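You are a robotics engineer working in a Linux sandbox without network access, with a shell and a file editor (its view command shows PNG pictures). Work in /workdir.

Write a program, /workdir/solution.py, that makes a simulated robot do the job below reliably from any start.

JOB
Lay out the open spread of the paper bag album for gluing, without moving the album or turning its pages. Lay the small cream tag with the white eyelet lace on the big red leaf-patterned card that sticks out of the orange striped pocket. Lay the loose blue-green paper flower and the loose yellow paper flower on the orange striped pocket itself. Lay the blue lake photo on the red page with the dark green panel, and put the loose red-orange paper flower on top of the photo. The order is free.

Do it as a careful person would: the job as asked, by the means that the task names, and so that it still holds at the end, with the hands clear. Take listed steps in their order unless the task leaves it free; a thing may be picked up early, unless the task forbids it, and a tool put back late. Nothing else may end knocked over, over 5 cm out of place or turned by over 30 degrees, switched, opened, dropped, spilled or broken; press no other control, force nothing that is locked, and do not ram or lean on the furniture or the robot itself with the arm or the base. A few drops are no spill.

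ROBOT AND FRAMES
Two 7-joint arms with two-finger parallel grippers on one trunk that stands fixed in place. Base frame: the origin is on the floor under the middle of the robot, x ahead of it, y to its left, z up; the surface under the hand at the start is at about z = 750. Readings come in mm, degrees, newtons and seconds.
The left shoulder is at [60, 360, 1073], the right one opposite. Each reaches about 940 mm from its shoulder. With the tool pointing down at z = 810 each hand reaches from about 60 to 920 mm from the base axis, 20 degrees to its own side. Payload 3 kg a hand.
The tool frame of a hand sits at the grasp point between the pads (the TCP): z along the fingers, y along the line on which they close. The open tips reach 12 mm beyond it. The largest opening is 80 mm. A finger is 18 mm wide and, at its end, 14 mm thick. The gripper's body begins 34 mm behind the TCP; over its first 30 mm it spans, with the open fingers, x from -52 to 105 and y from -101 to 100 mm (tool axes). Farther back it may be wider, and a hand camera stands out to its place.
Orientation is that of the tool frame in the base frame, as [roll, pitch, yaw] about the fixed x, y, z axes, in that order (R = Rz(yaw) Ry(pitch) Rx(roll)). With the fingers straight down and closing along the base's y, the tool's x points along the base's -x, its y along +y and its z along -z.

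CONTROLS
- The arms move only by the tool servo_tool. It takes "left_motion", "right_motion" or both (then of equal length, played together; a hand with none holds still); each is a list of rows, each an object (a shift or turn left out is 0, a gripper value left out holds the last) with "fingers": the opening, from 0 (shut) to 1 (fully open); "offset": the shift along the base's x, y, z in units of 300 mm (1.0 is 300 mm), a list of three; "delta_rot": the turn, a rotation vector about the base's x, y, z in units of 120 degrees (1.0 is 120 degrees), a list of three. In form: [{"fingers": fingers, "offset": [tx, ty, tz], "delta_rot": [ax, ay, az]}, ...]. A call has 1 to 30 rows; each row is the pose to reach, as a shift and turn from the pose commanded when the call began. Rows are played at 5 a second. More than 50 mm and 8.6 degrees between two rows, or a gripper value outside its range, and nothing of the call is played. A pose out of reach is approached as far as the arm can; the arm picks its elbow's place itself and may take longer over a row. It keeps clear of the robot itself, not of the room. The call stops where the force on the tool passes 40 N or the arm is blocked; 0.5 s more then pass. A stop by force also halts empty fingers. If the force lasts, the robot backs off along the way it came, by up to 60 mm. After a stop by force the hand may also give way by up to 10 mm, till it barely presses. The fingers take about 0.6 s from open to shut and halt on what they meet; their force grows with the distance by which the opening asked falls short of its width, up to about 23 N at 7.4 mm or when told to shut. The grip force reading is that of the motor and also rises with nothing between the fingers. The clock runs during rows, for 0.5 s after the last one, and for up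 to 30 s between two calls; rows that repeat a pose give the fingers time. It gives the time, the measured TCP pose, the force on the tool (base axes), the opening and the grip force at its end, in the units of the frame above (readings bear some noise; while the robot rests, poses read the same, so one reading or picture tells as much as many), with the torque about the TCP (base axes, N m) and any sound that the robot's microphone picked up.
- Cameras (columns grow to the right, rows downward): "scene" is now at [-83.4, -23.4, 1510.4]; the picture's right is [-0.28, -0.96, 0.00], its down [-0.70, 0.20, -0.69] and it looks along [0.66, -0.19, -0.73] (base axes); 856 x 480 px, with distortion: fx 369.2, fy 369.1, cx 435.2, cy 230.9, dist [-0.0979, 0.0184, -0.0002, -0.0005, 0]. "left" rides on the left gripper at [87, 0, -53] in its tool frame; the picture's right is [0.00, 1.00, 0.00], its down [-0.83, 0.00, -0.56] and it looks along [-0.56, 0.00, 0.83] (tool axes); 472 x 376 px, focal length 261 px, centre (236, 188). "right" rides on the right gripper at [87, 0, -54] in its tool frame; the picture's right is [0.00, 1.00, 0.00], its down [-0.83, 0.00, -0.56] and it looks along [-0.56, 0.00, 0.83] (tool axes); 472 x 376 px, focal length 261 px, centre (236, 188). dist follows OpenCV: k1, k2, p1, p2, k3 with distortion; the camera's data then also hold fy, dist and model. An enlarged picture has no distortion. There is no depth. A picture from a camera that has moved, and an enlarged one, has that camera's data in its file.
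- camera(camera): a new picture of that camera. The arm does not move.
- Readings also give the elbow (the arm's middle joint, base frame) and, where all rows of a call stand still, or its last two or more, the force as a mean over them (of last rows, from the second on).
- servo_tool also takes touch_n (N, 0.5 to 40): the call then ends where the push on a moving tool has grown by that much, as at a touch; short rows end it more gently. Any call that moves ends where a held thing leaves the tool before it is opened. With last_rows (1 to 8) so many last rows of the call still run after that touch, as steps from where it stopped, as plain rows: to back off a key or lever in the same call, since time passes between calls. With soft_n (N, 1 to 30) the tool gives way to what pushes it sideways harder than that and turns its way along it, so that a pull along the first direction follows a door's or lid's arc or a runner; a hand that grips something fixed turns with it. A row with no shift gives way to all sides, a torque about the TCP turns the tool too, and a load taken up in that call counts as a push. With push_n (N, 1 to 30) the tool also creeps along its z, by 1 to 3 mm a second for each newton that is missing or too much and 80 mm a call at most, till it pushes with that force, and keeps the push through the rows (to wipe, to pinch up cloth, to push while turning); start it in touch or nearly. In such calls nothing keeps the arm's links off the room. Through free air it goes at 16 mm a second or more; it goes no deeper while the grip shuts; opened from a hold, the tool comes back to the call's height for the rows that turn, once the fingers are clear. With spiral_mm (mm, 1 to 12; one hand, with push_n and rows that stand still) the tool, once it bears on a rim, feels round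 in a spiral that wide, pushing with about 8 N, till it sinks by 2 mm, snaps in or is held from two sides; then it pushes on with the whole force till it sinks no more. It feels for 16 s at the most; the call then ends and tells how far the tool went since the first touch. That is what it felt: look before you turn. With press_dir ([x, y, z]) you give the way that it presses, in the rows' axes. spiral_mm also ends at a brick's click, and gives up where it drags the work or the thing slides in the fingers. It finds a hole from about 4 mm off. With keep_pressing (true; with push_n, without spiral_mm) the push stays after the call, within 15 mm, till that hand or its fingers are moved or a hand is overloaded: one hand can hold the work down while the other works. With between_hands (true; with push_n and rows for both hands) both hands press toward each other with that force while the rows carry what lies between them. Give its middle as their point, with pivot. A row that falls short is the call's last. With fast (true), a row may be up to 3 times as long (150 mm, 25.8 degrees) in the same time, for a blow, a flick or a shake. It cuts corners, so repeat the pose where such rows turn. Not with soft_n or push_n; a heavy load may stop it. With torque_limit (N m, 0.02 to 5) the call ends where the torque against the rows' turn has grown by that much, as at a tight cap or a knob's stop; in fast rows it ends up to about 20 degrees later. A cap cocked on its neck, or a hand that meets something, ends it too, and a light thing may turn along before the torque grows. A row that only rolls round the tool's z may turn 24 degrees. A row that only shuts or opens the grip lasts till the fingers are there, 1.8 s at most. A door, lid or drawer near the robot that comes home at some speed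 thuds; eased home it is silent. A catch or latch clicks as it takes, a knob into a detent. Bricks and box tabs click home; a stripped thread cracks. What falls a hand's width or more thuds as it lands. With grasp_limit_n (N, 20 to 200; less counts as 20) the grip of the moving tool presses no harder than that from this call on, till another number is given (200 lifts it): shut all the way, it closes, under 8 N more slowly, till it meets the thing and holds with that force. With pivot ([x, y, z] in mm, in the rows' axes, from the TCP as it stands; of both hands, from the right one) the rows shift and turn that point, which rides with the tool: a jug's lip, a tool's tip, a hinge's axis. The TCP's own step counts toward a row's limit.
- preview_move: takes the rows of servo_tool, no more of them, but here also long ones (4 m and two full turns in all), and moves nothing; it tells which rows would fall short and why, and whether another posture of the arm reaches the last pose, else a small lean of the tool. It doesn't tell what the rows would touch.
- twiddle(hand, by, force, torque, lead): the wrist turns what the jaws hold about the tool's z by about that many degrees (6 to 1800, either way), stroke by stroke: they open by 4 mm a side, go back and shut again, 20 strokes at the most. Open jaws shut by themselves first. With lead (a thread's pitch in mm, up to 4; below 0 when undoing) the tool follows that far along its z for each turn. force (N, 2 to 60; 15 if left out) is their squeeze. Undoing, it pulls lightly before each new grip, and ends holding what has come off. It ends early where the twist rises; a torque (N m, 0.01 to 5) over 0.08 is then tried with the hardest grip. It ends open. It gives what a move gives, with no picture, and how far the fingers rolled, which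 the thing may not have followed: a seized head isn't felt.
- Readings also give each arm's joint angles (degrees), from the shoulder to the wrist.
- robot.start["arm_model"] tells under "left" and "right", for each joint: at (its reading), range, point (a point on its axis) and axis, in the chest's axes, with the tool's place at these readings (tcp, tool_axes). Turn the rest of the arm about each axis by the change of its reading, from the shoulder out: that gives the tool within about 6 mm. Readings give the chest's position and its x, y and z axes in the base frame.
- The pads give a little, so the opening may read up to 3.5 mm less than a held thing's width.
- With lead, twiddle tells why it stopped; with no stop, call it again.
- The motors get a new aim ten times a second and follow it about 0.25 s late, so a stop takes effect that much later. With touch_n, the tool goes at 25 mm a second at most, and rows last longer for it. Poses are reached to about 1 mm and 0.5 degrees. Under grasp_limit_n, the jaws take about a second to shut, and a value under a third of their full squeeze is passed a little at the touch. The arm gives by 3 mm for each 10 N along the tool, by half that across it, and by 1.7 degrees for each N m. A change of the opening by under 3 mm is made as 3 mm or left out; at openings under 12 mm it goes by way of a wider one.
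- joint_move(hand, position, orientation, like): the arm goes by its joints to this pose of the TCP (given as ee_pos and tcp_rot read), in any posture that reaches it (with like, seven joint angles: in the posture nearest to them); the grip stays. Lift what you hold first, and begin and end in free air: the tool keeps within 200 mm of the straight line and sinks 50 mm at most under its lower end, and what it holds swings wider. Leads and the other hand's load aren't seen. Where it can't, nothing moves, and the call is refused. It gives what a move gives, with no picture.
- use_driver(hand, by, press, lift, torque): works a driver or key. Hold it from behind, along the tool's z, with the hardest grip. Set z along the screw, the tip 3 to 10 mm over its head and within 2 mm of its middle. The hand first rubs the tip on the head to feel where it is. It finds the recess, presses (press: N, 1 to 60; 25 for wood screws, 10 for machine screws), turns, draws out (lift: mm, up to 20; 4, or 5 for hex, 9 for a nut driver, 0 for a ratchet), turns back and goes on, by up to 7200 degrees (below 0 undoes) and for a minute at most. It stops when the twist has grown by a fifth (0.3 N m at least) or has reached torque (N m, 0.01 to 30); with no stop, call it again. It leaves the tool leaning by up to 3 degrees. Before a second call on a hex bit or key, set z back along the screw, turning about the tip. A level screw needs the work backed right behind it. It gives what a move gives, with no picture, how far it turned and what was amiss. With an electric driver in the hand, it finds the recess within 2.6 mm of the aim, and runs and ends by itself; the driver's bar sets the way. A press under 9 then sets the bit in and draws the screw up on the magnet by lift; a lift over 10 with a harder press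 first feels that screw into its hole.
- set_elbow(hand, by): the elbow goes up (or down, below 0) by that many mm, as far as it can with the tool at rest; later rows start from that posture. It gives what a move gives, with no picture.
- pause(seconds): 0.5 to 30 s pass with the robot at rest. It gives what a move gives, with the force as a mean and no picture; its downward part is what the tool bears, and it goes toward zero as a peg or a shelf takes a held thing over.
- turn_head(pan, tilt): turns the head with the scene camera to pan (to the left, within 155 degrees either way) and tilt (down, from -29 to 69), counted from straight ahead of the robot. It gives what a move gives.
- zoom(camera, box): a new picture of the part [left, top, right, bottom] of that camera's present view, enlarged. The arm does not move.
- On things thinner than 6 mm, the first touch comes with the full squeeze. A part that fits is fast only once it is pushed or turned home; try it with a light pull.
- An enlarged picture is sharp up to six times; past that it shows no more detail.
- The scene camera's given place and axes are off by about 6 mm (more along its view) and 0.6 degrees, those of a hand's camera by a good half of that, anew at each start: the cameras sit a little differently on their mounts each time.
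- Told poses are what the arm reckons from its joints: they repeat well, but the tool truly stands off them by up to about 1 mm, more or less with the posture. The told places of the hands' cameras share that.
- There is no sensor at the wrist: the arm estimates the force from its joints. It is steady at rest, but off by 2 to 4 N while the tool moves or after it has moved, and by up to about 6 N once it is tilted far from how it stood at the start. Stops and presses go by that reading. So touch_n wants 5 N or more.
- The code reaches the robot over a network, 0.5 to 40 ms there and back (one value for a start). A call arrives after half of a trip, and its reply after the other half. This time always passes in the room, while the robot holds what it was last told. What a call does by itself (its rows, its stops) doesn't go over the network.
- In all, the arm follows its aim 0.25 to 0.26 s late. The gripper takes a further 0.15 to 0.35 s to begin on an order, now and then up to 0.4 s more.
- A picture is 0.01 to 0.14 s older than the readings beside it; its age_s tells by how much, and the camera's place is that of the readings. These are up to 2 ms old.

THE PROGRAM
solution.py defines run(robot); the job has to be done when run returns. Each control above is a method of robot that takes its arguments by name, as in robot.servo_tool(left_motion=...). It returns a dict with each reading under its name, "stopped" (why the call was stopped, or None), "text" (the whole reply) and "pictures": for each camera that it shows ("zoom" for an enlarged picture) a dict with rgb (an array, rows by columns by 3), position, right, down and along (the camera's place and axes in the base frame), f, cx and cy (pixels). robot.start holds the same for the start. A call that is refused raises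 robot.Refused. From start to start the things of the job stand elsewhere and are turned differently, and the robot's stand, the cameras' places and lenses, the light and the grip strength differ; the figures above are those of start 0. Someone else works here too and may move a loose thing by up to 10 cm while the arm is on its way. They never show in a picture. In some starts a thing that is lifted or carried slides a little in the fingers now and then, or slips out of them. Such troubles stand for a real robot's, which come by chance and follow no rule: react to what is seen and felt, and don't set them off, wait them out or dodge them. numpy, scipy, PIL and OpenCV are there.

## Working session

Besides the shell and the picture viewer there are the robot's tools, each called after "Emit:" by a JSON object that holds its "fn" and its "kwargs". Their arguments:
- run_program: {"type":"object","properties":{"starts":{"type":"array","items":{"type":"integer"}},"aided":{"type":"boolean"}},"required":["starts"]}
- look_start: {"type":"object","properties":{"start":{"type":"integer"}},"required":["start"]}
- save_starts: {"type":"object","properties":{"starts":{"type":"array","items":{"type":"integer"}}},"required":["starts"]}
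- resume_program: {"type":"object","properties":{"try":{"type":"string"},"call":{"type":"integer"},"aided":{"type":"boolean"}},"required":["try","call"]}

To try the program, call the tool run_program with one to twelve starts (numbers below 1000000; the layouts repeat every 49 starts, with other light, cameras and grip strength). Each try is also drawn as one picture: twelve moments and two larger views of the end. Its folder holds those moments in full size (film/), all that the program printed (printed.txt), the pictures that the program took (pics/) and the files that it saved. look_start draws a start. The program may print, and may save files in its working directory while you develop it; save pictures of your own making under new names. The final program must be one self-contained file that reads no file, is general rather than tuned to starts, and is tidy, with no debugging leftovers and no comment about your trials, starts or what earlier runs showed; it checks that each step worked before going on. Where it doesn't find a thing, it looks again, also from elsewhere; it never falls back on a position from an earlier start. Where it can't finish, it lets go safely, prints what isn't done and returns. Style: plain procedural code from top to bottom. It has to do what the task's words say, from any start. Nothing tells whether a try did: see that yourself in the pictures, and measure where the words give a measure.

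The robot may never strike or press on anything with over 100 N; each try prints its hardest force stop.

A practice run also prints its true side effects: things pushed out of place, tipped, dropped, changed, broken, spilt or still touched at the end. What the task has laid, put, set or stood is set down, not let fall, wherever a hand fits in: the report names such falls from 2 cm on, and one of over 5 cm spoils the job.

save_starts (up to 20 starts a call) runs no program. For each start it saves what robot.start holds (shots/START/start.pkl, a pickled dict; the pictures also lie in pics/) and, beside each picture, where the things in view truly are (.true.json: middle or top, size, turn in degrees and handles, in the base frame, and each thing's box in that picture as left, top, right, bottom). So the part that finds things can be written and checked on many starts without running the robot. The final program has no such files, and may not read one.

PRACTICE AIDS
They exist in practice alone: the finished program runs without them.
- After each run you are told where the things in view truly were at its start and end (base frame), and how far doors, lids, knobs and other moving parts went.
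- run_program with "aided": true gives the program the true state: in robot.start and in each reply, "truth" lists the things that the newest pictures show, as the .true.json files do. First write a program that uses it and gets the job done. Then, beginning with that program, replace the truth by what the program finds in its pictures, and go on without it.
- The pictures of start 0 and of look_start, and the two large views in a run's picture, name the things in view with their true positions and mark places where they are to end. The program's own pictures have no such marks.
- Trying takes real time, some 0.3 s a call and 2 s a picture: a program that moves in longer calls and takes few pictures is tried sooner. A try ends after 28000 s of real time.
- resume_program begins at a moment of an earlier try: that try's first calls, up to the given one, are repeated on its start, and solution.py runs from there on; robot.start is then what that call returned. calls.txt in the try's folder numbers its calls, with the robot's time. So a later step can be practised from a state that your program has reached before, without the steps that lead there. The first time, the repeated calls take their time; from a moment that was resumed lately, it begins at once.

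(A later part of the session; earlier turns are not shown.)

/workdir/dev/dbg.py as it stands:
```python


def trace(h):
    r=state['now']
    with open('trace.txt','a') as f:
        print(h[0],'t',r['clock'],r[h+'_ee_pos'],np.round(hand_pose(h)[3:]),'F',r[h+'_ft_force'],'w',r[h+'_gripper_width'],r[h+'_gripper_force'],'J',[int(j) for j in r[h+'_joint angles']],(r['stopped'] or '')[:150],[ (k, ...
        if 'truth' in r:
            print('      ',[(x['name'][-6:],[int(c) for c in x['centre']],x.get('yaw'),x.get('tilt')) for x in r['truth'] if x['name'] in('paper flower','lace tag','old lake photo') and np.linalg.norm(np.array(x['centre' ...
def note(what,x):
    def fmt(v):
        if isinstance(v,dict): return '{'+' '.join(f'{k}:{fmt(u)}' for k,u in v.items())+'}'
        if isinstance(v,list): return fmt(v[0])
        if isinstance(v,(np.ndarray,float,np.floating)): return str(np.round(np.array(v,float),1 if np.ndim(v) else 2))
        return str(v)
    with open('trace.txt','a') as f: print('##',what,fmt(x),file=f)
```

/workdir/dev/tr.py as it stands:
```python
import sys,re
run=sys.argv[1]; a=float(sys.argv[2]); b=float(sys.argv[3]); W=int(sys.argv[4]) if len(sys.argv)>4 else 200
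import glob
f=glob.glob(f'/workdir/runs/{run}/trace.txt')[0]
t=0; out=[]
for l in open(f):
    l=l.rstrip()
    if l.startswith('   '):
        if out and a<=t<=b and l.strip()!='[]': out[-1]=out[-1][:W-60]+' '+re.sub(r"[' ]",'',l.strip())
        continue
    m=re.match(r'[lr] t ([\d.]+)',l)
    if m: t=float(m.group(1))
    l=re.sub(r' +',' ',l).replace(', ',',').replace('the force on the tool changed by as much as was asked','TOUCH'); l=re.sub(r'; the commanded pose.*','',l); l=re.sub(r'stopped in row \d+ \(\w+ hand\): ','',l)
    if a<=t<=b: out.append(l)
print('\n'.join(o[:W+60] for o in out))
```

Emit:
{"fn": "run_program", "kwargs": {"starts": [2,3,5,7,8,10], "aided": true}}

```text
start 2: the program ran to its end; ended at 236 s after 150 calls; force stops 0; side effects: none; picture: runs/020_start2/film.png
truly, at the start (base frame, mm): paper flower middle [622.0, 61.0, 752.0], turned -69.0 degrees; striped album page middle [810.0, -83.0, 782.0], turned to -0.0 degrees (shut 0.0, open 180.0); lace tag middle [497.0, -121.0, 751.0], turned -108.0 degrees; floral pull-out card middle [854.0, -162.0, 784.0], turned -66.0 degrees; old lake photo middle [426.0, -6.0, 750.0], turned -53.0 degrees; red album page middle [744.0, 63.0, 766.0], turned to 180.5 degrees (shut 0.0, open 180.0); paper flower middle [518.0, -264.0, 752.0], turned -15.0 degrees; paper flower middle [596.0, -87.0, 752.0], turned -55.0 degrees; journal card middle [735.0, 79.0, 766.0], turned 114.0 degrees; album tie middle [743.0, 181.0, 752.0]; album cover middle [742.0, 63.0, 756.0], turned to 180.5 degrees (shut 0.0, open 180.0); album tie middle [762.0, 173.0, 752.0]; eyelet lace middle [483.0, -173.0, 754.0], its own corners [[478.0, -144.0, 759.0], [459.0, -191.0, 754.0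], [486.0, -204.0, 755.0], [506.0, -152.0, 757.0]], 72% lying open; chipboard card middle [695.0, 295.0, 750.0], turned -87.0 degrees; chipboard card middle [790.0, 300.0, 750.0], turned -94.0 degrees; album tie middle [759.0, -207.0, 753.0]
truly, at the end (base frame, mm): paper flower middle [824.0, -60.0, 790.0], turned -85.0 degrees; striped album page middle [810.0, -83.0, 782.0], turned to -0.0 degrees (shut 0.0, open 180.0); lace tag middle [841.0, -152.0, 786.0], turned -173.0 degrees; floral pull-out card middle [854.0, -162.0, 784.0], turned -66.0 degrees; old lake photo middle [740.0, 62.0, 769.0], turned -67.0 degrees; red album page middle [744.0, 63.0, 766.0], turned to 180.5 degrees (shut 0.0, open 180.0); paper flower middle [783.0, -78.0, 790.0], turned -12.0 degrees; paper flower middle [742.0, 64.0, 772.0], turned -17.0 degrees; colored pencil middle [485.0, 684.0, 753.0], turned -117.0 degrees; colored pencil middle [498.0, 751.0, 753.0], turned -103.0 degrees; rubber stamp middle [675.0, -525.0, 764.0], turned -84.0 degrees; colored pencil middle [506.0, 794.0, 753.0], turned -97.0 degrees; torn blotted tag middle [678.0, 565.0, 750.0], turned -76.0 degrees; chipboard tag middle [685.0, 430.0, 750.0], turned -2.0 degrees; embosser crank middle [697.0, -790.0, 867.0], turned to 0.0 degrees (shut 0.0, open 1800.0); rubber stamp middle [735.0, -522.0, 764.0], turned -95.0 degrees
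truly, parts that move: striped album page turns from 0 (shut) to 180 (open) degrees: -0 at the start, -0 to -0 on the way, -0 at the end; red album page turns from 0 (shut) to 180 (open) degrees: 180.5 at the start, 180.5 to 180.5 on the way, 180.5 at the end; album cover turns from 0 (shut) to 180 (open) degrees: 180.5 at the start, 180.5 to 180.5 on the way, 180.5 at the end; embosser crank turns from 0 (shut) to 1800 (open) degrees: 0 at the start, 0 to 0 on the way, 0 at the end; olive album page turns from 0 (shut) to 180 (open) degrees: -0 at the start, -0 to -0 on the way, -0 at the end; brown album page turns from 0 (shut) to 180 (open) degrees: -0 at the start, -0 to -0 on the way, -0 at the end
All five things lie in their places.

start 3: the program ran to its end; ended at 268 s after 159 calls; force stops 0; side effects: none; picture: runs/020_start3/film.png
truly, at the start (base frame, mm): paper flower middle [620.0, 312.0, 752.0], turned 21.0 degrees; striped album page middle [810.0, 17.0, 782.0], turned to -0.0 degrees (shut 0.0, open 180.0); lace tag middle [443.0, -278.0, 751.0], turned 132.0 degrees; floral pull-out card middle [854.0, -61.0, 784.0], turned -66.0 degrees; old lake photo middle [501.0, 514.0, 750.0], turned 39.0 degrees; red album page middle [744.0, 163.0, 766.0], turned to 180.5 degrees (shut 0.0, open 180.0); paper flower middle [594.0, 10.0, 752.0], turned 95.0 degrees; paper flower middle [480.0, 98.0, 752.0], turned 36.0 degrees; album tie middle [759.0, -107.0, 753.0]; eyelet lace middle [405.0, -240.0, 754.0], its own corners [[433.0, -250.0, 759.0], [402.0, -211.0, 754.0], [377.0, -228.0, 755.0], [412.0, -271.0, 757.0]], 72% lying open; album tie middle [778.0, -130.0, 753.0]; grid craft mat middle [809.0, -129.0,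 751.0], turned -90.0 degrees; olive album page middle [807.0, 17.0, 773.0], turned to -0.0 degrees (shut 0.0, open 180.0); brown album page middle [808.0, 17.0, 764.0], turned to -0.0 degrees (shut 0.0, open 180.0); paper bag album middle [806.0, 20.0, 767.0], turned -66.0 degrees; rubber stamp middle [675.0, -425.0, 764.0], turned -84.0 degrees
truly, at the end (base frame, mm): paper flower middle [825.0, 36.0, 790.0], turned 25.0 degrees; striped album page middle [810.0, 17.0, 782.0], turned to -0.0 degrees (shut 0.0, open 180.0); lace tag middle [846.0, -57.0, 785.0], turned -162.0 degrees; floral pull-out card middle [854.0, -61.0, 784.0], turned -66.0 degrees; old lake photo middle [736.0, 157.0, 769.0], turned -66.0 degrees; red album page middle [744.0, 163.0, 766.0], turned to 180.5 degrees (shut 0.0, open 180.0); paper flower middle [785.0, 19.0, 790.0], turned 127.0 degrees; paper flower middle [738.0, 158.0, 772.0], turned 68.0 degrees; embosser crank middle [698.0, -690.0, 867.0], turned to 0.0 degrees (shut 0.0, open 1800.0); colored pencil middle [485.0, 784.0, 753.0], turned -117.0 degrees; chipboard offcut middle [492.0, -798.0, 752.0], turned -42.0 degrees; chipboard offcut middle [490.0, -800.0, 750.0], turned -78.0 degrees; chipboard tag middle [685.0, 530.0, 750.0], turned -2.0 degrees; chipboard offcut middle [502.0, -808.0, 751.0], turned -112.0 degrees; rubber stamp middle [675.0, -425.0, 764.0], turned -84.0 degrees; torn blotted tag middle [678.0, 665.0, 750.0], turned -76.0 degrees
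truly, parts that move: striped album page turns from 0 (shut) to 180 (open) degrees: -0 at the start, -0 to -0 on the way, -0 at the end; red album page turns from 0 (shut) to 180 (open) degrees: 180.5 at the start, 180.5 to 180.5 on the way, 180.5 at the end; olive album page turns from 0 (shut) to 180 (open) degrees: -0 at the start, -0 to -0 on the way, -0 at the end; brown album page turns from 0 (shut) to 180 (open) degrees: -0 at the start, -0 to -0 on the way, -0 at the end; embosser crank turns from 0 (shut) to 1800 (open) degrees: 0 at the start, 0 to 0 on the way, 0 at the end; album cover turns from 0 (shut) to 180 (open) degrees: 180.5 at the start, 180 to 180.5 on the way, 180.5 at the end
All five things lie in their places.

start 5: the program ran to its end; ended at 232 s after 147 calls; force stops 0; side effects: none; picture: runs/020_start5/film.png
truly, at the start (base frame, mm): paper flower middle [451.0, 204.0, 752.0], turned -112.0 degrees; striped album page middle [760.0, -33.0, 782.0], turned to -0.0 degrees (shut 0.0, open 180.0); lace tag middle [467.0, -392.0, 751.0], turned -27.0 degrees; floral pull-out card middle [804.0, -112.0, 784.0], turned -66.0 degrees; old lake photo middle [384.0, 7.0, 750.0], turned 54.0 degrees; red album page middle [694.0, 113.0, 766.0], turned to 180.5 degrees (shut 0.0, open 180.0); paper flower middle [514.0, 63.0, 752.0], turned -91.0 degrees; paper flower middle [544.0, -89.0, 752.0], turned 34.0 degrees; journal card middle [685.0, 129.0, 766.0], turned 114.0 degrees; album tie middle [693.0, 231.0, 752.0]; album tie middle [712.0, 223.0, 752.0]; album cover middle [692.0, 113.0, 756.0], turned to 180.5 degrees (shut 0.0, open 180.0); chipboard card middle [645.0, 345.0, 750.0], turned -87.0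 degrees; eyelet lace middle [516.0, -415.0, 754.0], its own corners [[486.0, -415.0, 759.0], [530.0, -441.0, 754.0], [547.0, -417.0, 755.0], [499.0, -388.0, 757.0]], 72% lying open; chipboard card middle [740.0, 350.0, 750.0], turned -94.0 degrees; olive album page middle [757.0, -33.0, 773.0], turned to -0.0 degrees (shut 0.0, open 180.0)
truly, at the end (base frame, mm): paper flower middle [773.0, -15.0, 790.0], turned -141.0 degrees; striped album page middle [760.0, -33.0, 782.0], turned to -0.0 degrees (shut 0.0, open 180.0); lace tag middle [778.0, -92.0, 786.0], turned -146.0 degrees; floral pull-out card middle [804.0, -112.0, 784.0], turned -66.0 degrees; old lake photo middle [686.0, 113.0, 769.0], turned -66.0 degrees; red album page middle [694.0, 113.0, 766.0], turned to 180.5 degrees (shut 0.0, open 180.0); paper flower middle [731.0, -33.0, 790.0], turned -59.0 degrees; paper flower middle [687.0, 114.0, 772.0], turned 41.0 degrees; colored pencil middle [435.0, 734.0, 753.0], turned -117.0 degrees; rubber stamp middle [625.0, -475.0, 764.0], turned -84.0 degrees; embosser crank middle [647.0, -740.0, 867.0], turned to 0.0 degrees (shut 0.0, open 1800.0); torn blotted tag middle [628.0, 615.0, 750.0], turned -76.0 degrees; chipboard tag middle [635.0, 480.0, 750.0], turned -2.0 degrees; colored pencil middle [448.0, 801.0, 753.0], turned -103.0 degrees; rubber stamp middle [685.0, -472.0, 764.0], turned -95.0 degrees; colored pencil middle [456.0, 844.0, 753.0], turned -97.0 degrees
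truly, parts that move: striped album page turns from 0 (shut) to 180 (open) degrees: -0 at the start, -0 to -0 on the way, -0 at the end; red album page turns from 0 (shut) to 180 (open) degrees: 180.5 at the start, 180.5 to 180.5 on the way, 180.5 at the end; album cover turns from 0 (shut) to 180 (open) degrees: 180.5 at the start, 179.9 to 180.5 on the way, 180.5 at the end; olive album page turns from 0 (shut) to 180 (open) degrees: -0 at the start, -0 to -0 on the way, -0 at the end; embosser crank turns from 0 (shut) to 1800 (open) degrees: 0 at the start, 0 to 0 on the way, 0 at the end; brown album page turns from 0 (shut) to 180 (open) degrees: -0 at the start, -0 to -0 on the way, -0 at the end; embosser pressure plate turns from 0 (shut) to 105 (open) degrees: -0 at the start, -0 to -0 on the way, -0 at the end
photo: the left hand fell short of its aim
photo: the left hand fell short of its aim
All five things lie in their places.

start 7: the program ran to its end; ended at 244 s after 149 calls; force stops 0; side effects: none; picture: runs/020_start7/film.png
truly, at the start (base frame, mm): paper flower middle [418.0, 229.0, 752.0], turned 29.0 degrees; striped album page middle [810.0, 17.0, 782.0], turned to -0.0 degrees (shut 0.0, open 180.0); lace tag middle [472.0, -440.0, 751.0], turned 142.0 degrees; floral pull-out card middle [854.0, -62.0, 784.0], turned -66.0 degrees; old lake photo middle [418.0, 377.0, 750.0], turned -148.0 degrees; red album page middle [744.0, 163.0, 766.0], turned to 180.5 degrees (shut 0.0, open 180.0); paper flower middle [458.0, 13.0, 752.0], turned -101.0 degrees; paper flower middle [581.0, -105.0, 752.0], turned 163.0 degrees; chipboard card middle [695.0, 395.0, 750.0], turned -87.0 degrees; album tie middle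 [743.0, 281.0, 752.0]; album tie middle [762.0, 273.0, 752.0]; journal card middle [735.0, 179.0, 766.0], turned 114.0 degrees; album cover middle [742.0, 163.0, 756.0], turned to 180.5 degrees (shut 0.0, open 180.0); album tie middle [759.0, -107.0, 753.0]; chipboard card middle [790.0, 400.0, 750.0], turned -94.0 degrees; album tie middle [778.0, -130.0, 753.0]
truly, at the end (base frame, mm): paper flower middle [819.0, 35.0, 790.0], turned 55.0 degrees; striped album page middle [810.0, 17.0, 782.0], turned to -0.0 degrees (shut 0.0, open 180.0); lace tag middle [836.0, -58.0, 785.0], turned -169.0 degrees; floral pull-out card middle [854.0, -62.0, 784.0], turned -66.0 degrees; old lake photo middle [734.0, 158.0, 769.0], turned 114.0 degrees; red album page middle [744.0, 163.0, 766.0], turned to 180.5 degrees (shut 0.0, open 180.0); paper flower middle [774.0, 16.0, 790.0], turned -62.0 degrees; paper flower middle [731.0, 155.0, 772.0], turned -157.0 degrees; embosser crank middle [697.0, -690.0, 867.0], turned to 0.0 degrees (shut 0.0, open 1800.0); colored pencil middle [485.0, 784.0, 753.0], turned -117.0 degrees; chipboard offcut middle [492.0, -798.0, 752.0], turned -42.0 degrees; chipboard offcut middle [490.0, -800.0, 750.0], turned -78.0 degrees; rubber stamp middle [675.0, -425.0, 764.0], turned -84.0 degrees; chipboard tag middle [685.0, 530.0, 750.0], turned -2.0 degrees; chipboard offcut middle [502.0, -808.0, 751.0], turned -112.0 degrees; torn blotted tag middle [678.0, 665.0, 750.0], turned -76.0 degrees
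truly, parts that move: striped album page turns from 0 (shut) to 180 (open) degrees: -0 at the start, -0 to -0 on the way, -0 at the end; red album page turns from 0 (shut) to 180 (open) degrees: 180.5 at the start, 180.5 to 180.5 on the way, 180.5 at the end; album cover turns from 0 (shut) to 180 (open) degrees: 180.5 at the start, 179.6 to 180.5 on the way, 180.5 at the end; olive album page turns from 0 (shut) to 180 (open) degrees: -0 at the start, -0 to -0 on the way, -0 at the end; brown album page turns from 0 (shut) to 180 (open) degrees: -0 at the start, -0 to -0 on the way, -0 at the end; embosser crank turns from 0 (shut) to 1800 (open) degrees: 0 at the start, 0 to 0 on the way, 0 at the end; top drawer pedestal drawer slides from 0 (shut) to 455 (open) mm: 0 at the start, 0 to 0 on the way, 0 at the end
All five things lie in their places.

start 8: the program ran to its end; ended at 241 s after 140 calls; force stops 0; side effects: none; picture: runs/020_start8/film.png
truly, at the start (base frame, mm): paper flower middle [436.0, -25.0, 752.0], turned 162.0 degrees; striped album page middle [810.0, -33.0, 782.0], turned to -0.0 degrees (shut 0.0, open 180.0); lace tag middle [442.0, -165.0, 751.0], turned 149.0 degrees; floral pull-out card middle [854.0, -112.0, 784.0], turned -66.0 degrees; old lake photo middle [494.0, 435.0, 750.0], turned -150.0 degrees; red album page middle [744.0, 113.0, 766.0], turned to 180.5 degrees (shut 0.0, open 180.0); paper flower middle [507.0, 34.0, 752.0], turned 162.0 degrees; paper flower middle [434.0, -86.0, 752.0], turned 129.0 degrees; album tie middle [759.0, -157.0, 753.0]; album tie middle [778.0, -180.0, 753.0]; album tie middle [743.0, 231.0, 752.0]; journal card middle [735.0, 129.0, 766.0], turned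 114.0 degrees; chipboard card middle [695.0, 345.0, 750.0], turned -87.0 degrees; grid craft mat middle [809.0, -179.0, 751.0], turned -90.0 degrees; eyelet lace middle [395.0, -139.0, 754.0], its own corners [[424.0, -140.0, 759.0], [383.0, -112.0, 754.0], [364.0, -135.0, 755.0], [410.0, -167.0, 757.0]], 72% lying open; album tie middle [762.0, 223.0, 752.0]
truly, at the end (base frame, mm): paper flower middle [821.0, -15.0, 790.0], turned 144.0 degrees; striped album page middle [810.0, -33.0, 782.0], turned to -0.0 degrees (shut 0.0, open 180.0); lace tag middle [835.0, -101.0, 786.0], turned -163.0 degrees; floral pull-out card middle [854.0, -111.0, 784.0], turned -66.0 degrees; old lake photo middle [734.0, 101.0, 769.0], turned 114.0 degrees; red album page middle [744.0, 113.0, 766.0], turned to 180.5 degrees (shut 0.0, open 180.0); paper flower middle [774.0, -36.0, 790.0], turned 145.0 degrees; paper flower middle [730.0, 97.0, 772.0], turned 178.0 degrees; colored pencil middle [485.0, 734.0, 753.0], turned -117.0 degrees; rubber stamp middle [675.0, -475.0, 764.0], turned -84.0 degrees; colored pencil middle [498.0, 801.0, 753.0], turned -103.0 degrees; embosser crank middle [697.0, -740.0, 867.0], turned to 0.0 degrees (shut 0.0, open 1800.0); torn blotted tag middle [678.0, 615.0, 750.0], turned -76.0 degrees; chipboard tag middle [685.0, 480.0, 750.0], turned -2.0 degrees; colored pencil middle [506.0, 844.0, 753.0], turned -97.0 degrees; chipboard offcut middle [492.0, -848.0, 752.0], turned -42.0 degrees
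truly, parts that move: striped album page turns from 0 (shut) to 180 (open) degrees: -0 at the start, -0 to -0 on the way, -0 at the end; red album page turns from 0 (shut) to 180 (open) degrees: 180.5 at the start, 180.5 to 180.5 on the way, 180.5 at the end; olive album page turns from 0 (shut) to 180 (open) degrees: -0 at the start, -0 to -0 on the way, -0 at the end; embosser crank turns from 0 (shut) to 1800 (open) degrees: 0 at the start, 0 to 0 on the way, 0 at the end; album cover turns from 0 (shut) to 180 (open) degrees: 180.5 at the start, 180.3 to 180.5 on the way, 180.5 at the end; brown album page turns from 0 (shut) to 180 (open) degrees: -0 at the start, -0 to -0 on the way, -0 at the end
All five things lie in their places.

start 10: the program ran to its end; ended at 218 s after 141 calls; force stops 0; side effects: none; picture: runs/020_start10/film.png
truly, at the start (base frame, mm): paper flower middle [513.0, 209.0, 752.0], turned -11.0 degrees; striped album page middle [810.0, -33.0, 782.0], turned to -0.0 degrees (shut 0.0, open 180.0); lace tag middle [554.0, -298.0, 751.0], turned -76.0 degrees; floral pull-out card middle [854.0, -112.0, 784.0], turned -66.0 degrees; old lake photo middle [461.0, 60.0, 750.0], turned -167.0 degrees; red album page middle [744.0, 113.0, 766.0], turned to 180.5 degrees (shut 0.0, open 180.0); paper flower middle [562.0, -177.0, 752.0], turned 52.0 degrees; paper flower middle [451.0, -106.0, 752.0], turned -111.0 degrees; eyelet lace middle [569.0, -350.0, 754.0], its own corners [[549.0, -327.0, 759.0], [558.0, -377.0, 754.0], [588.0, -374.0, 755.0], [578.0, -319.0, 757.0]], 72% lying open; journal card middle [735.0, 129.0, 766.0], turned 114.0 degrees; album tie middle [743.0, 231.0, 752.0]; album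 tie middle [762.0, 223.0, 752.0]; rubber stamp middle [675.0, -475.0, 764.0], turned -84.0 degrees; album cover middle [742.0, 113.0, 756.0], turned to 180.5 degrees (shut 0.0, open 180.0); chipboard card middle [695.0, 345.0, 750.0], turned -87.0 degrees; rubber stamp middle [735.0, -472.0, 764.0], turned -95.0 degrees
truly, at the end (base frame, mm): paper flower middle [814.0, -11.0, 790.0], turned -3.0 degrees; striped album page middle [810.0, -33.0, 782.0], turned to -0.0 degrees (shut 0.0, open 180.0); lace tag middle [832.0, -92.0, 786.0], turned -160.0 degrees; floral pull-out card middle [854.0, -111.0, 784.0], turned -66.0 degrees; old lake photo middle [735.0, 106.0, 769.0], turned 114.0 degrees; red album page middle [744.0, 113.0, 766.0], turned to 180.5 degrees (shut 0.0, open 180.0); paper flower middle [769.0, -31.0, 790.0], turned 58.0 degrees; paper flower middle [728.0, 107.0, 772.0], turned -61.0 degrees; colored pencil middle [485.0, 734.0, 753.0], turned -117.0 degrees; rubber stamp middle [675.0, -475.0, 764.0], turned -84.0 degrees; colored pencil middle [498.0, 801.0, 753.0], turned -103.0 degrees; embosser crank middle [697.0, -740.0, 867.0], turned to 0.0 degrees (shut 0.0, open 1800.0); torn blotted tag middle [678.0, 615.0, 750.0], turned -76.0 degrees; chipboard tag middle [685.0, 480.0, 750.0], turned -2.0 degrees; chipboard offcut middle [492.0, -848.0, 752.0], turned -42.0 degrees; colored pencil middle [506.0, 844.0, 753.0], turned -97.0 degrees
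truly, parts that move: striped album page turns from 0 (shut) to 180 (open) degrees: -0 at the start, -0 to -0 on the way, -0 at the end; red album page turns from 0 (shut) to 180 (open) degrees: 180.5 at the start, 180.5 to 180.5 on the way, 180.5 at the end; album cover turns from 0 (shut) to 180 (open) degrees: 180.5 at the start, 179.8 to 180.5 on the way, 180.5 at the end; embosser crank turns from 0 (shut) to 1800 (open) degrees: 0 at the start, 0 to 0 on the way, 0 at the end; olive album page turns from 0 (shut) to 180 (open) degrees: -0 at the start, -0 to -0 on the way, -0 at the end; brown album page turns from 0 (shut) to 180 (open) degrees: -0 at the start, -0 to -0 on the way, -0 at the end
All five things lie in their places.
```

```bash
cd /workdir; python3 dev/tr.py 020_start5 112 162 150 | grep -v survey | cut -c1-175 | head -34
```

```text
l t 112.8 [731.9,-32.5,808.6] [-2. 0. -0.] F [1.2,0.1,-0.3] w 34.6 17.7 J [32,62,-3,58,4,5 [(flower,[773,-15,790],-141.0,0),(cetag,[778,-92,786],-147.0,1),(flower,[731,-33,799
l t 114.8 [732.1,-32.8,801.3] [-1. -0. 0.] F [1.5,-0.4,-1.5] w 34.6 18.3 J [32,64,-4,56,4, [(flower,[773,-15,790],-141.0,0),(cetag,[778,-92,786],-147.0,1),(flower,[731,-33,792
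l t 115.9 [732.1,-32.8,801.4] [-1. -0. 0.] F [1.4,-0.4,-1.4] w 45.6 0.1 J [32,64,-4,56,4,5 [(flower,[773,-15,790],-141.0,0),(cetag,[778,-92,786],-147.0,1),(flower,[731,-33,790
l t 117.1 [731.7,-32.6,831.9] [-1. -0. 0.] F [1.1,0.1,-1.3] w 45.6 0.1 J [32,60,-4,58,3,61 [(flower,[773,-15,790],-141.0,0),(cetag,[778,-92,786],-147.0,1),(flower,[731,-33,790
l t 118.0 [731.4,-32.2,879.9] [-1. -0. 0.] F [-0.3,-0.9,-1.9] w 45.6 0.1 J [32,56,-4,59,3, [(flower,[773,-15,790],-141.0,0),(cetag,[778,-92,786],-147.0,1),(flower,[731,-33,790
l t 121.4 [399.3,539.7,1020.3] [25. 0. -0.] F [1.3,0.3,-0.8] w 45.6 0.2 J [-27,-25,0,152,0,52,-3]
l t 125.2 [349.5,20.0,879.5] [ 0. -0. 0.] F [0.5,2.5,-0.3] w 45.6 0.0 J [49,3,0,147,0,28,49]
## edge 318.95
l t 126.9 [390.8,5.9,879.6] [-35. 0. 0.] F [-1.0,1.7,-1.1] w 45.6 0.1 J [45,8,1,140,-1,31, [(photo,[384,7,750],54.0,0)]
## look {photo:{at:[385.7 6.3] yaw:54.46 size:[96.5 70.7] filled:0.88}}
l t 128.7 [385.4,6.7,769.4] [-35. -0. -0.] F [1.4,0.1,-1.1] w 63.8 0.2 J [46,25,0,139,0,15 [(photo,[384,7,750],54.0,0)]
l t 131.0 [385.5,6.5,763.5] [-35. -0. -0.] F [-0.6,-0.2,0.3] w 63.8 0.1 J [47,26,0,138,0,1 [(photo,[384,7,750],54.0,0)]
l t 132.0 [385.8,6.2,763.1] [-35. -0. -0.] F [-3.3,3.6,14.3] w 63.8 0.0 J [47,26,0,138,0,1 [(photo,[384,7,750],54.0,0)]
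l t 137.5 [395.1,18.7,763.1] [-90. 0. -0.] F [-1.2,-3.0,11.9] w 63.8 0.0 J [32,26,10,138,- [(photo,[394,20,750],2.0,0)]
l t 138.7 [393.5,20.1,782.3] [-90. 0. 0.] F [-0.3,1.1,-1.9] w 63.8 0.0 J [31,23,11,140,-15 [(photo,[394,20,750],2.0,0)]
l t 140.0 [393.3,20.3,879.4] [-90. -0. -0.] F [0.9,-0.2,-2.6] w 63.8 0.0 J [25,7,19,142,-4 [(photo,[394,20,750],2.0,0)]
## look {photo:{at:[394.3 19.7] yaw:1.79 size:[95.6 70.4] filled:0.88}}
l t 144.0 [407.0,20.2,768.7] [2. 0. 0.] F [0.0,-1.5,-0.8] w 39.5 0.0 J [40,25,2,138,-5,16, [(photo,[394,20,750],2.0,0)]
l t 146.2 [406.9,20.3,763.3] [2. 0. 0.] F [-0.4,-1.3,-0.3] w 39.5 0.1 J [40,26,2,137,-5,15 [(photo,[394,20,750],2.0,0)]
l t 147.1 [407.1,19.9,763.0] [2. 0. 0.] F [-0.9,2.5,13.9] w 39.5 0.0 J [40,26,2,137,-5,15, [(photo,[394,20,750],2.0,0)]
l t 150.8 [346.8,18.0,763.1] [0. 0. 0.] F [7.2,-0.7,14.7] w 39.5 0.1 J [46,23,2,145,-5,11, [(photo,[335,18,750],0.0,0)]
l t 152.0 [343.2,19.9,781.1] [-0. -0. 0.] F [0.0,0.4,-2.4] w 39.5 0.1 J [45,19,3,146,-5,14 [(photo,[332,19,750],0.0,0)]
l t 153.5 [342.6,19.9,900.2] [-0. -0. 0.] F [-0.4,0.2,-0.4] w 39.5 0.1 J [43,0,7,148,0,32,50]
l t 156.4 [400.0,539.9,1019.9] [25. -0. -0.] F [1.1,-0.4,-1.7] w 39.5 0.0 J [-27,-24,0,152,0,52,-2]
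l t 160.2 [343.4,19.9,879.7] [ 0. 0. -0.] F [1.5,1.4,-1.9] w 39.5 0.0 J [40,2,10,148,-1,28,51]
## edge 319.45
```

```bash
cd /workdir && for s in 2 3 5 7 8 10; do echo "$s $(grep '## edge' runs/020_start$s/trace.txt | cut -c9- | tr '\n' ' ') $(grep '## place' runs/020_start$s/trace.txt | grep -o 'edge:[0-9.]*')"; python3 dev/tr.py 020_start$s 0 400 300 | grep '^l' | grep -A7 ' 52\. .*w 1[12]\.' | sed 's/ F \[[^]]*\]//; s/ J \[[^]]*\]//; s/^l t //' | sed -n '1p;4p;5p;8p' | cut -c1-130 | sed 's/^/    /'; done
```

```text
2 366.69  edge:370.19
    182.0 [367.6,19.4,810.3] [-90. 52. 0.] w 12.4 0.1 [(photo,[401,20,780],0.0,35)]
    191.0 [696.6,68.6,850.6] [-156. 17. -39.] w 0.4 23.7 [(photo,[710,41,817],-66.0,48)]
    191.9 [729.5,82.1,850.9] [-156. 17. -38.] w 0.4 23.8 [(photo,[743,55,817],-66.0,48)]
    199.8 [743.0,55.9,869.4] [-156. 17. -38.] w 79.6 0.2 [(photo,[744,54,807],-66.0,48)]
3 366.88  edge:364.38
    211.6 [368.2,23.1,811.1] [-90. 52. 0.] w 11.7 0.0 [(photo,[402,23,780],0.0,36)]
    220.6 [693.4,166.3,849.8] [-156. 17. -38.] w 0.0 40.0 [(photo,[705,138,815],-67.0,48)]
    221.5 [727.0,180.5,851.2] [-157. 17. -39.] w 0.0 40.2 [(photo,[739,152,817],-67.0,48)]
    229.8 [739.2,154.8,868.1] [-156. 17. -38.] w 80.0 0.1 [(photo,[741,148,805],-66.0,45)]
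5 318.95 319.45  edge:324.45
    179.6 [315.7,18.6,809.9] [-90. 52. 0.] w 11.8 0.0 [(photo,[348,19,780],0.0,36)]
    188.5 [646.1,117.8,850.1] [-157. 16. -39.] w 0.4 33.7 [(photo,[658,90,817],-67.0,48)]
    189.5 [679.5,133.4,850.7] [-157. 16. -39.] w 0.4 34.1 [(photo,[691,106,818],-66.0,48)]
    196.8 [684.3,115.2,857.7] [-156. 18. -38.] w 56.2 0.0 [(photo,[691,103,805],-67.0,45)]
7 367.56  edge:363.06
    187.5 [369.3,25.0,810.1] [-90. 52. 0.] w 12.4 0.0 [(photo,[402,25,780],180.0,36)]
    196.7 [692.5,163.0,851.1] [-156. 17. -39.] w 0.4 27.8 [(photo,[705,136,818],113.0,48)]
    197.6 [726.1,176.1,850.4] [-156. 17. -38.] w 0.4 27.7 [(photo,[738,149,817],113.0,48)]
    206.6 [737.2,151.7,866.6] [-157. 16. -38.] w 80.0 0.0 [(photo,[738,148,806],114.0,46)]
8 368.72  edge:364.22
    184.2 [369.8,26.1,810.5] [-90. 52. 0.] w 12.0 0.1 [(photo,[404,26,780],179.0,35)]
    193.2 [691.2,112.8,850.4] [-157. 16. -39.] w 0.0 45.0 [(photo,[703,85,817],112.0,48)]
    194.1 [723.8,126.9,850.9] [-157. 17. -38.] w 0.0 44.7 [(photo,[737,99,817],113.0,48)]
    202.5 [735.2,99.2,868.5] [-156. 17. -38.] w 80.0 0.0 [(photo,[739,91,805],113.0,44)]
10 369.37  edge:363.87
    161.5 [368.8,22.1,810.6] [-90. 52. 0.] w 11.7 0.1 [(photo,[401,23,780],180.0,36)]
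    170.5 [691.6,114.5,849.9] [-156. 17. -38.] w 0.3 31.0 [(photo,[704,87,817],113.0,48)]
    171.4 [723.6,129.4,851.2] [-156. 17. -38.] w 0.3 30.8 [(photo,[736,102,818],113.0,48)]
    179.9 [735.9,103.4,867.0] [-156. 17. -38.] w 80.1 0.1 [(photo,[738,99,806],114.0,46)]
```

```bash
cd /workdir && wc -l dev/p1.py dev/p2.py dev/p3.py dev/dbg.py && cat dev/p1.py
```

```text
  259 dev/p1.py
  333 dev/p2.py
  384 dev/p3.py
   15 dev/dbg.py
  991 total
"""Lay out the paper bag album: the tag on the card, two flowers on the pocket, the photo and a flower on the red page.

Lengths are in mm and angles in degrees, in the robot's base frame.
"""
import cv2
import numpy as np
from scipy.spatial.transform import Rotation

TABLE = 750.0
TIP = 12.0
UP = np.array([0.0, 0.0, 1.0])
SIDE = {"left": 1, "right": -1}

TAG, PHOTO, BLUE, YELLOW, RED = "tag", "photo", "blue-green flower", "yellow flower", "red-orange flower"
ORDER = (TAG, BLUE, YELLOW, PHOTO, RED)

# The album's surfaces: their heights, and their extents along and across the spine from the pocket's middle.
POCKET_TOP, CARD_TOP, PAGE_TOP = 788.0, 785.0, 768.5
POCKET = ((-78, 78), (-38, 38))
CARD = ((-72, 74), (-140, -42))
PAGE = ((-78, 78), (80, 220))
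COVERS = ((-80, 85), (-95, 225))
STRIPED_SIDE = ((-80, 98), (-195, 70))
RED_SIDE = ((-80, 82), (70, 243))

# Where along the table's edge the left hand takes the photo, and how far inside the edge its middle stays.
SCOOP_Y, SCOOP_INSET = 20.0, 13.0

# How far from the tag's middle its lace is pinched, and how far the fingertips reach over the photo's faces.
PINCH, LAP = 54.0, 24.0

state = {}


class Trouble(Exception):
    """A step did not work; the caller looks again and decides how to go on."""


# ---------------------------------------------------------------- geometry

def heading(degrees):
    return np.array([np.cos(np.radians(degrees)), np.sin(np.radians(degrees))])


def bearing(vector):
    return float(np.degrees(np.arctan2(vector[1], vector[0])))


def wrap(angle, middle=0.0, period=360.0):
    return (angle - middle + period / 2) % period - period / 2 + middle


def apart(one, other):
    return float(np.linalg.norm(np.asarray(one)[:2] - np.asarray(other)[:2]))


def turn(axis, degrees):
    x, y, z = axis
    cross = np.array([[0, -z, y], [z, 0, -x], [-y, x, 0]])
    angle = np.radians(degrees)
    return np.eye(3) + np.sin(angle) * cross + (1 - np.cos(angle)) * cross @ cross


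def pose(xy, z, yaw, lean=0.0, toward=None):
    """A tool pose: fingers down and camera facing along yaw, then tipped by lean so that they point along toward."""
    return np.array([xy[0], xy[1], z, yaw, *(lean * heading(yaw if toward is None else toward))], float)


def moved(aim, x=0.0, y=0.0, z=0.0):
    return aim + [x, y, z, 0, 0, 0]


def tipping(tilt):
    return Rotation.from_rotvec([tilt[1], -tilt[0], 0], degrees=True).as_matrix()


def axes_of(aim):
    return tipping(aim[4:]) @ turn(UP, aim[3]) @ np.diag([-1.0, 1.0, -1.0])


def tip_depth(lean):
    """How far the lowest corner of a fingertip lies below the TCP."""
    return TIP * np.cos(np.radians(lean)) + 9 * abs(np.sin(np.radians(lean)))


def from_album(along, across):
    album = state["album"]
    return album["middle"] + along * album["along"] + across * album["across"]


def to_album(xy):
    album = state["album"]
    offset = np.asarray(xy)[..., :2] - album["middle"]
    return offset @ album["along"], offset @ album["across"]


def inset(xy, area):
    """How far a point lies inside an area of the album; below 0 it is outside."""
    along, across = to_album(xy)
    return np.min([along - area[0][0], area[0][1] - along, across - area[1][0], area[1][1] - across], axis=0)


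# ---------------------------------------------------------------- the arms

def other_hand(hand):
    return "left" if hand == "right" else "right"


def shoulder(hand):
    start = state["robot"].start
    return np.array(start["arm_model"][hand]["point"][0]) + start["chest position"]


def azimuth(hand, xy):
    return bearing(np.asarray(xy)[:2] - shoulder(hand)[:2])


def unwound(hand, aim):
    """The same pose, with its yaw counted the way that the wrist can turn."""
    return np.r_[aim[:3], wrap(aim[3], azimuth(hand, aim) - SIDE[hand] * 45), aim[4:]]


def forward(hand, joints):
    """Tool position and axes, and each joint's point and axis, at these joint readings."""
    start = state["robot"].start
    model = start["arm_model"][hand]
    rotation, shift, points, axes = np.eye(3), np.array(start["chest position"]), [], []
    for angle, zero, point, axis in zip(joints, model["at"], model["point"], model["axis"]):
        points.append(rotation @ point + shift)
        axes.append(rotation @ axis / np.linalg.norm(axis))
        step = turn(axes[-1], angle - zero)
        rotation, shift = step @ rotation, step @ (shift - points[-1]) + points[-1]
    return rotation @ model["tcp"] + shift, rotation @ np.transpose(model["tool_axes"]), np.array(points), np.array(axes)


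def posture(hand, aim):
    """Joint angles for a pose, with the elbow up and well inside the joints' ranges, or None."""
    low, high = np.transpose(state["robot"].start["arm_model"][hand]["range"])
    low, high = low + 6, high - 6
    low[3] = 40
    facing = azimuth(hand, aim)
    roll = SIDE[hand] * (facing - unwound(hand, aim)[3])
    joints = np.clip([-SIDE[hand] * facing, 30, 0, 110, 0, 40, -roll], low, high)
    wanted = axes_of(aim)
    for _ in range(40):
        tip, rotation, points, axes = forward(hand, joints)
        error = np.r_[aim[:3] - tip, 200 * Rotation.from_matrix(wanted @ rotation.T).as_rotvec()]
        if np.linalg.norm(error) < 1.0:
            return joints
        jacobian = np.vstack([np.cross(axes, tip - points).T, 200 * axes.T])
        weighted = jacobian * [1, 1, 0.1, 1, 1, 1, 1]
        step = np.degrees(weighted.T @ np.linalg.solve(jacobian @ weighted.T + 100 * np.eye(6), error))
        joints = np.clip(joints + step * min(1.0, 15 / np.abs(step).max()), low, high)
    return None


def reaches(hand, *aims):
    return all(apart(aim, shoulder(hand)) < 920 and posture(hand, aim) is not None for aim in aims)


def hand_pose(hand):
    rotation = Rotation.from_euler("xyz", state["now"][hand + "_tcp_rot"], degrees=True).as_matrix()
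    tilt = np.degrees(np.arccos(np.clip(-rotation[2, 2], -1, 1))) * heading(bearing(rotation[:, 2]))
    yaw = bearing(-(tipping(tilt).T @ rotation)[:, 0])
    return unwound(hand, np.r_[state["now"][hand + "_ee_pos"], yaw, tilt])


def opening(hand):
    return state["now"][hand + "_gripper_width"]


def servo(hand, aims, widths=None, **options):
    """Play poses, each with its opening if there are any, as rows; gives the reason for a stop, or None."""
    for first in range(0, len(aims), 30):
        origin, rows = hand_pose(hand), []
        for index, aim in enumerate(aims[first:first + 30], first):
            spin = Rotation.from_matrix(axes_of(aim) @ axes_of(origin).T).as_rotvec(degrees=True)
            rows.append({"offset": ((aim - origin)[:3] / 300).tolist(), "delta_rot": (spin / 120).tolist()})
            if widths is not None:
                rows[-1]["fingers"] = float(widths[index] / 80)
        state["now"] = state["robot"].servo_tool(**{hand + "_motion": rows}, **options)
        trace(hand)
        stopped = state["now"]["stopped"]
        if stopped and "left the tool" in stopped:
            state["fell"].add(state.pop("holding", (hand, None))[1])
            raise Trouble("it slipped out of the fingers")
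        if stopped:
            return stopped
    return None


def track(hand, way, step, swing):
    """Poses from where the hand is through those of way, at most step and swing apart."""
    aims, origin = [], hand_pose(hand)
    for aim in way:
        change = unwound(hand, aim) - origin
        angle = abs(change[3]) + np.linalg.norm(change[4:])
        count = int(np.ceil(max(np.linalg.norm(change[:3]) / step, angle / swing, 1)))
        aims += [origin + change * (index + 1) / count for index in range(count)]
        origin = origin + change
    return aims


def move(hand, *way, step=25.0, swing=7.0, width=None, **options):
    """Move through way and make sure that the hand got there."""
    aims = track(hand, way, step, swing)
    stopped = servo(hand, aims, None if width is None else [width] * len(aims), **options)
    if stopped:
        raise Trouble(stopped)
    if np.linalg.norm((hand_pose(hand) - way[-1])[:3]) > 8:
        raise Trouble("the %s hand fell short of its aim" % hand)


def set_fingers(hand, width, **options):
    state["now"] = state["robot"].servo_tool(**{hand + "_motion": [{"fingers": width / 80}]}, **options)
    trace(hand)


def feel_down(hand, aim, slack=4.0):
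    """Sink slowly till the hand or its load touches down near the height of aim; gives the pose reached."""
    for _ in range(3):
        stopped = servo(hand, track(hand, [moved(aim, z=-slack - 2)], 1.0, 2.0), touch_n=5)
        if not stopped or hand_pose(hand)[2] < aim[2] + slack:
            return hand_pose(hand)
    raise Trouble("something lies under the %s hand" % hand)


def rise(hand, height):
    """Lift the hand straight up, drawing a stretched arm in and a folded one out as it goes."""
    now = hand_pose(hand)
    if now[2] < height - 5:
        distance = apart(now, shoulder(hand))
        ease = heading(azimuth(hand, now)) * np.clip(np.clip(distance, 350, 780) - distance, -40, 40)
        first = moved(now, z=min(25, height - now[2]))
        servo(hand, track(hand, [first, moved(now, *ease, height - now[2])], 25.0, 7.0))


def fly(hand, aim):
    """Take the empty hand through free air to a pose, in a known posture of the arm."""
    joints = posture(hand, aim)
    if joints is None:
        raise Trouble("the %s hand cannot reach %s" % (hand, np.round(aim[:3])))
    rise(hand, 880)
    orientation = Rotation.from_matrix(axes_of(aim)).as_euler("xyz", degrees=True)
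    try:
        state["now"] = state["robot"].joint_move(
            hand=hand, position=aim[:3].tolist(), orientation=orientation.tolist(), like=joints.tolist())
        trace(hand)
    except state["robot"].Refused:
        move(hand, aim)


def park(hand):
    """Hold the hand high at its own side, out of the cameras' and the other hand's way."""
    aim = pose((400, SIDE[hand] * 540), 1020, SIDE[hand] * 25)
    if np.linalg.norm((hand_pose(hand) - aim)[:3]) > 10:
        fly(hand, aim)
```

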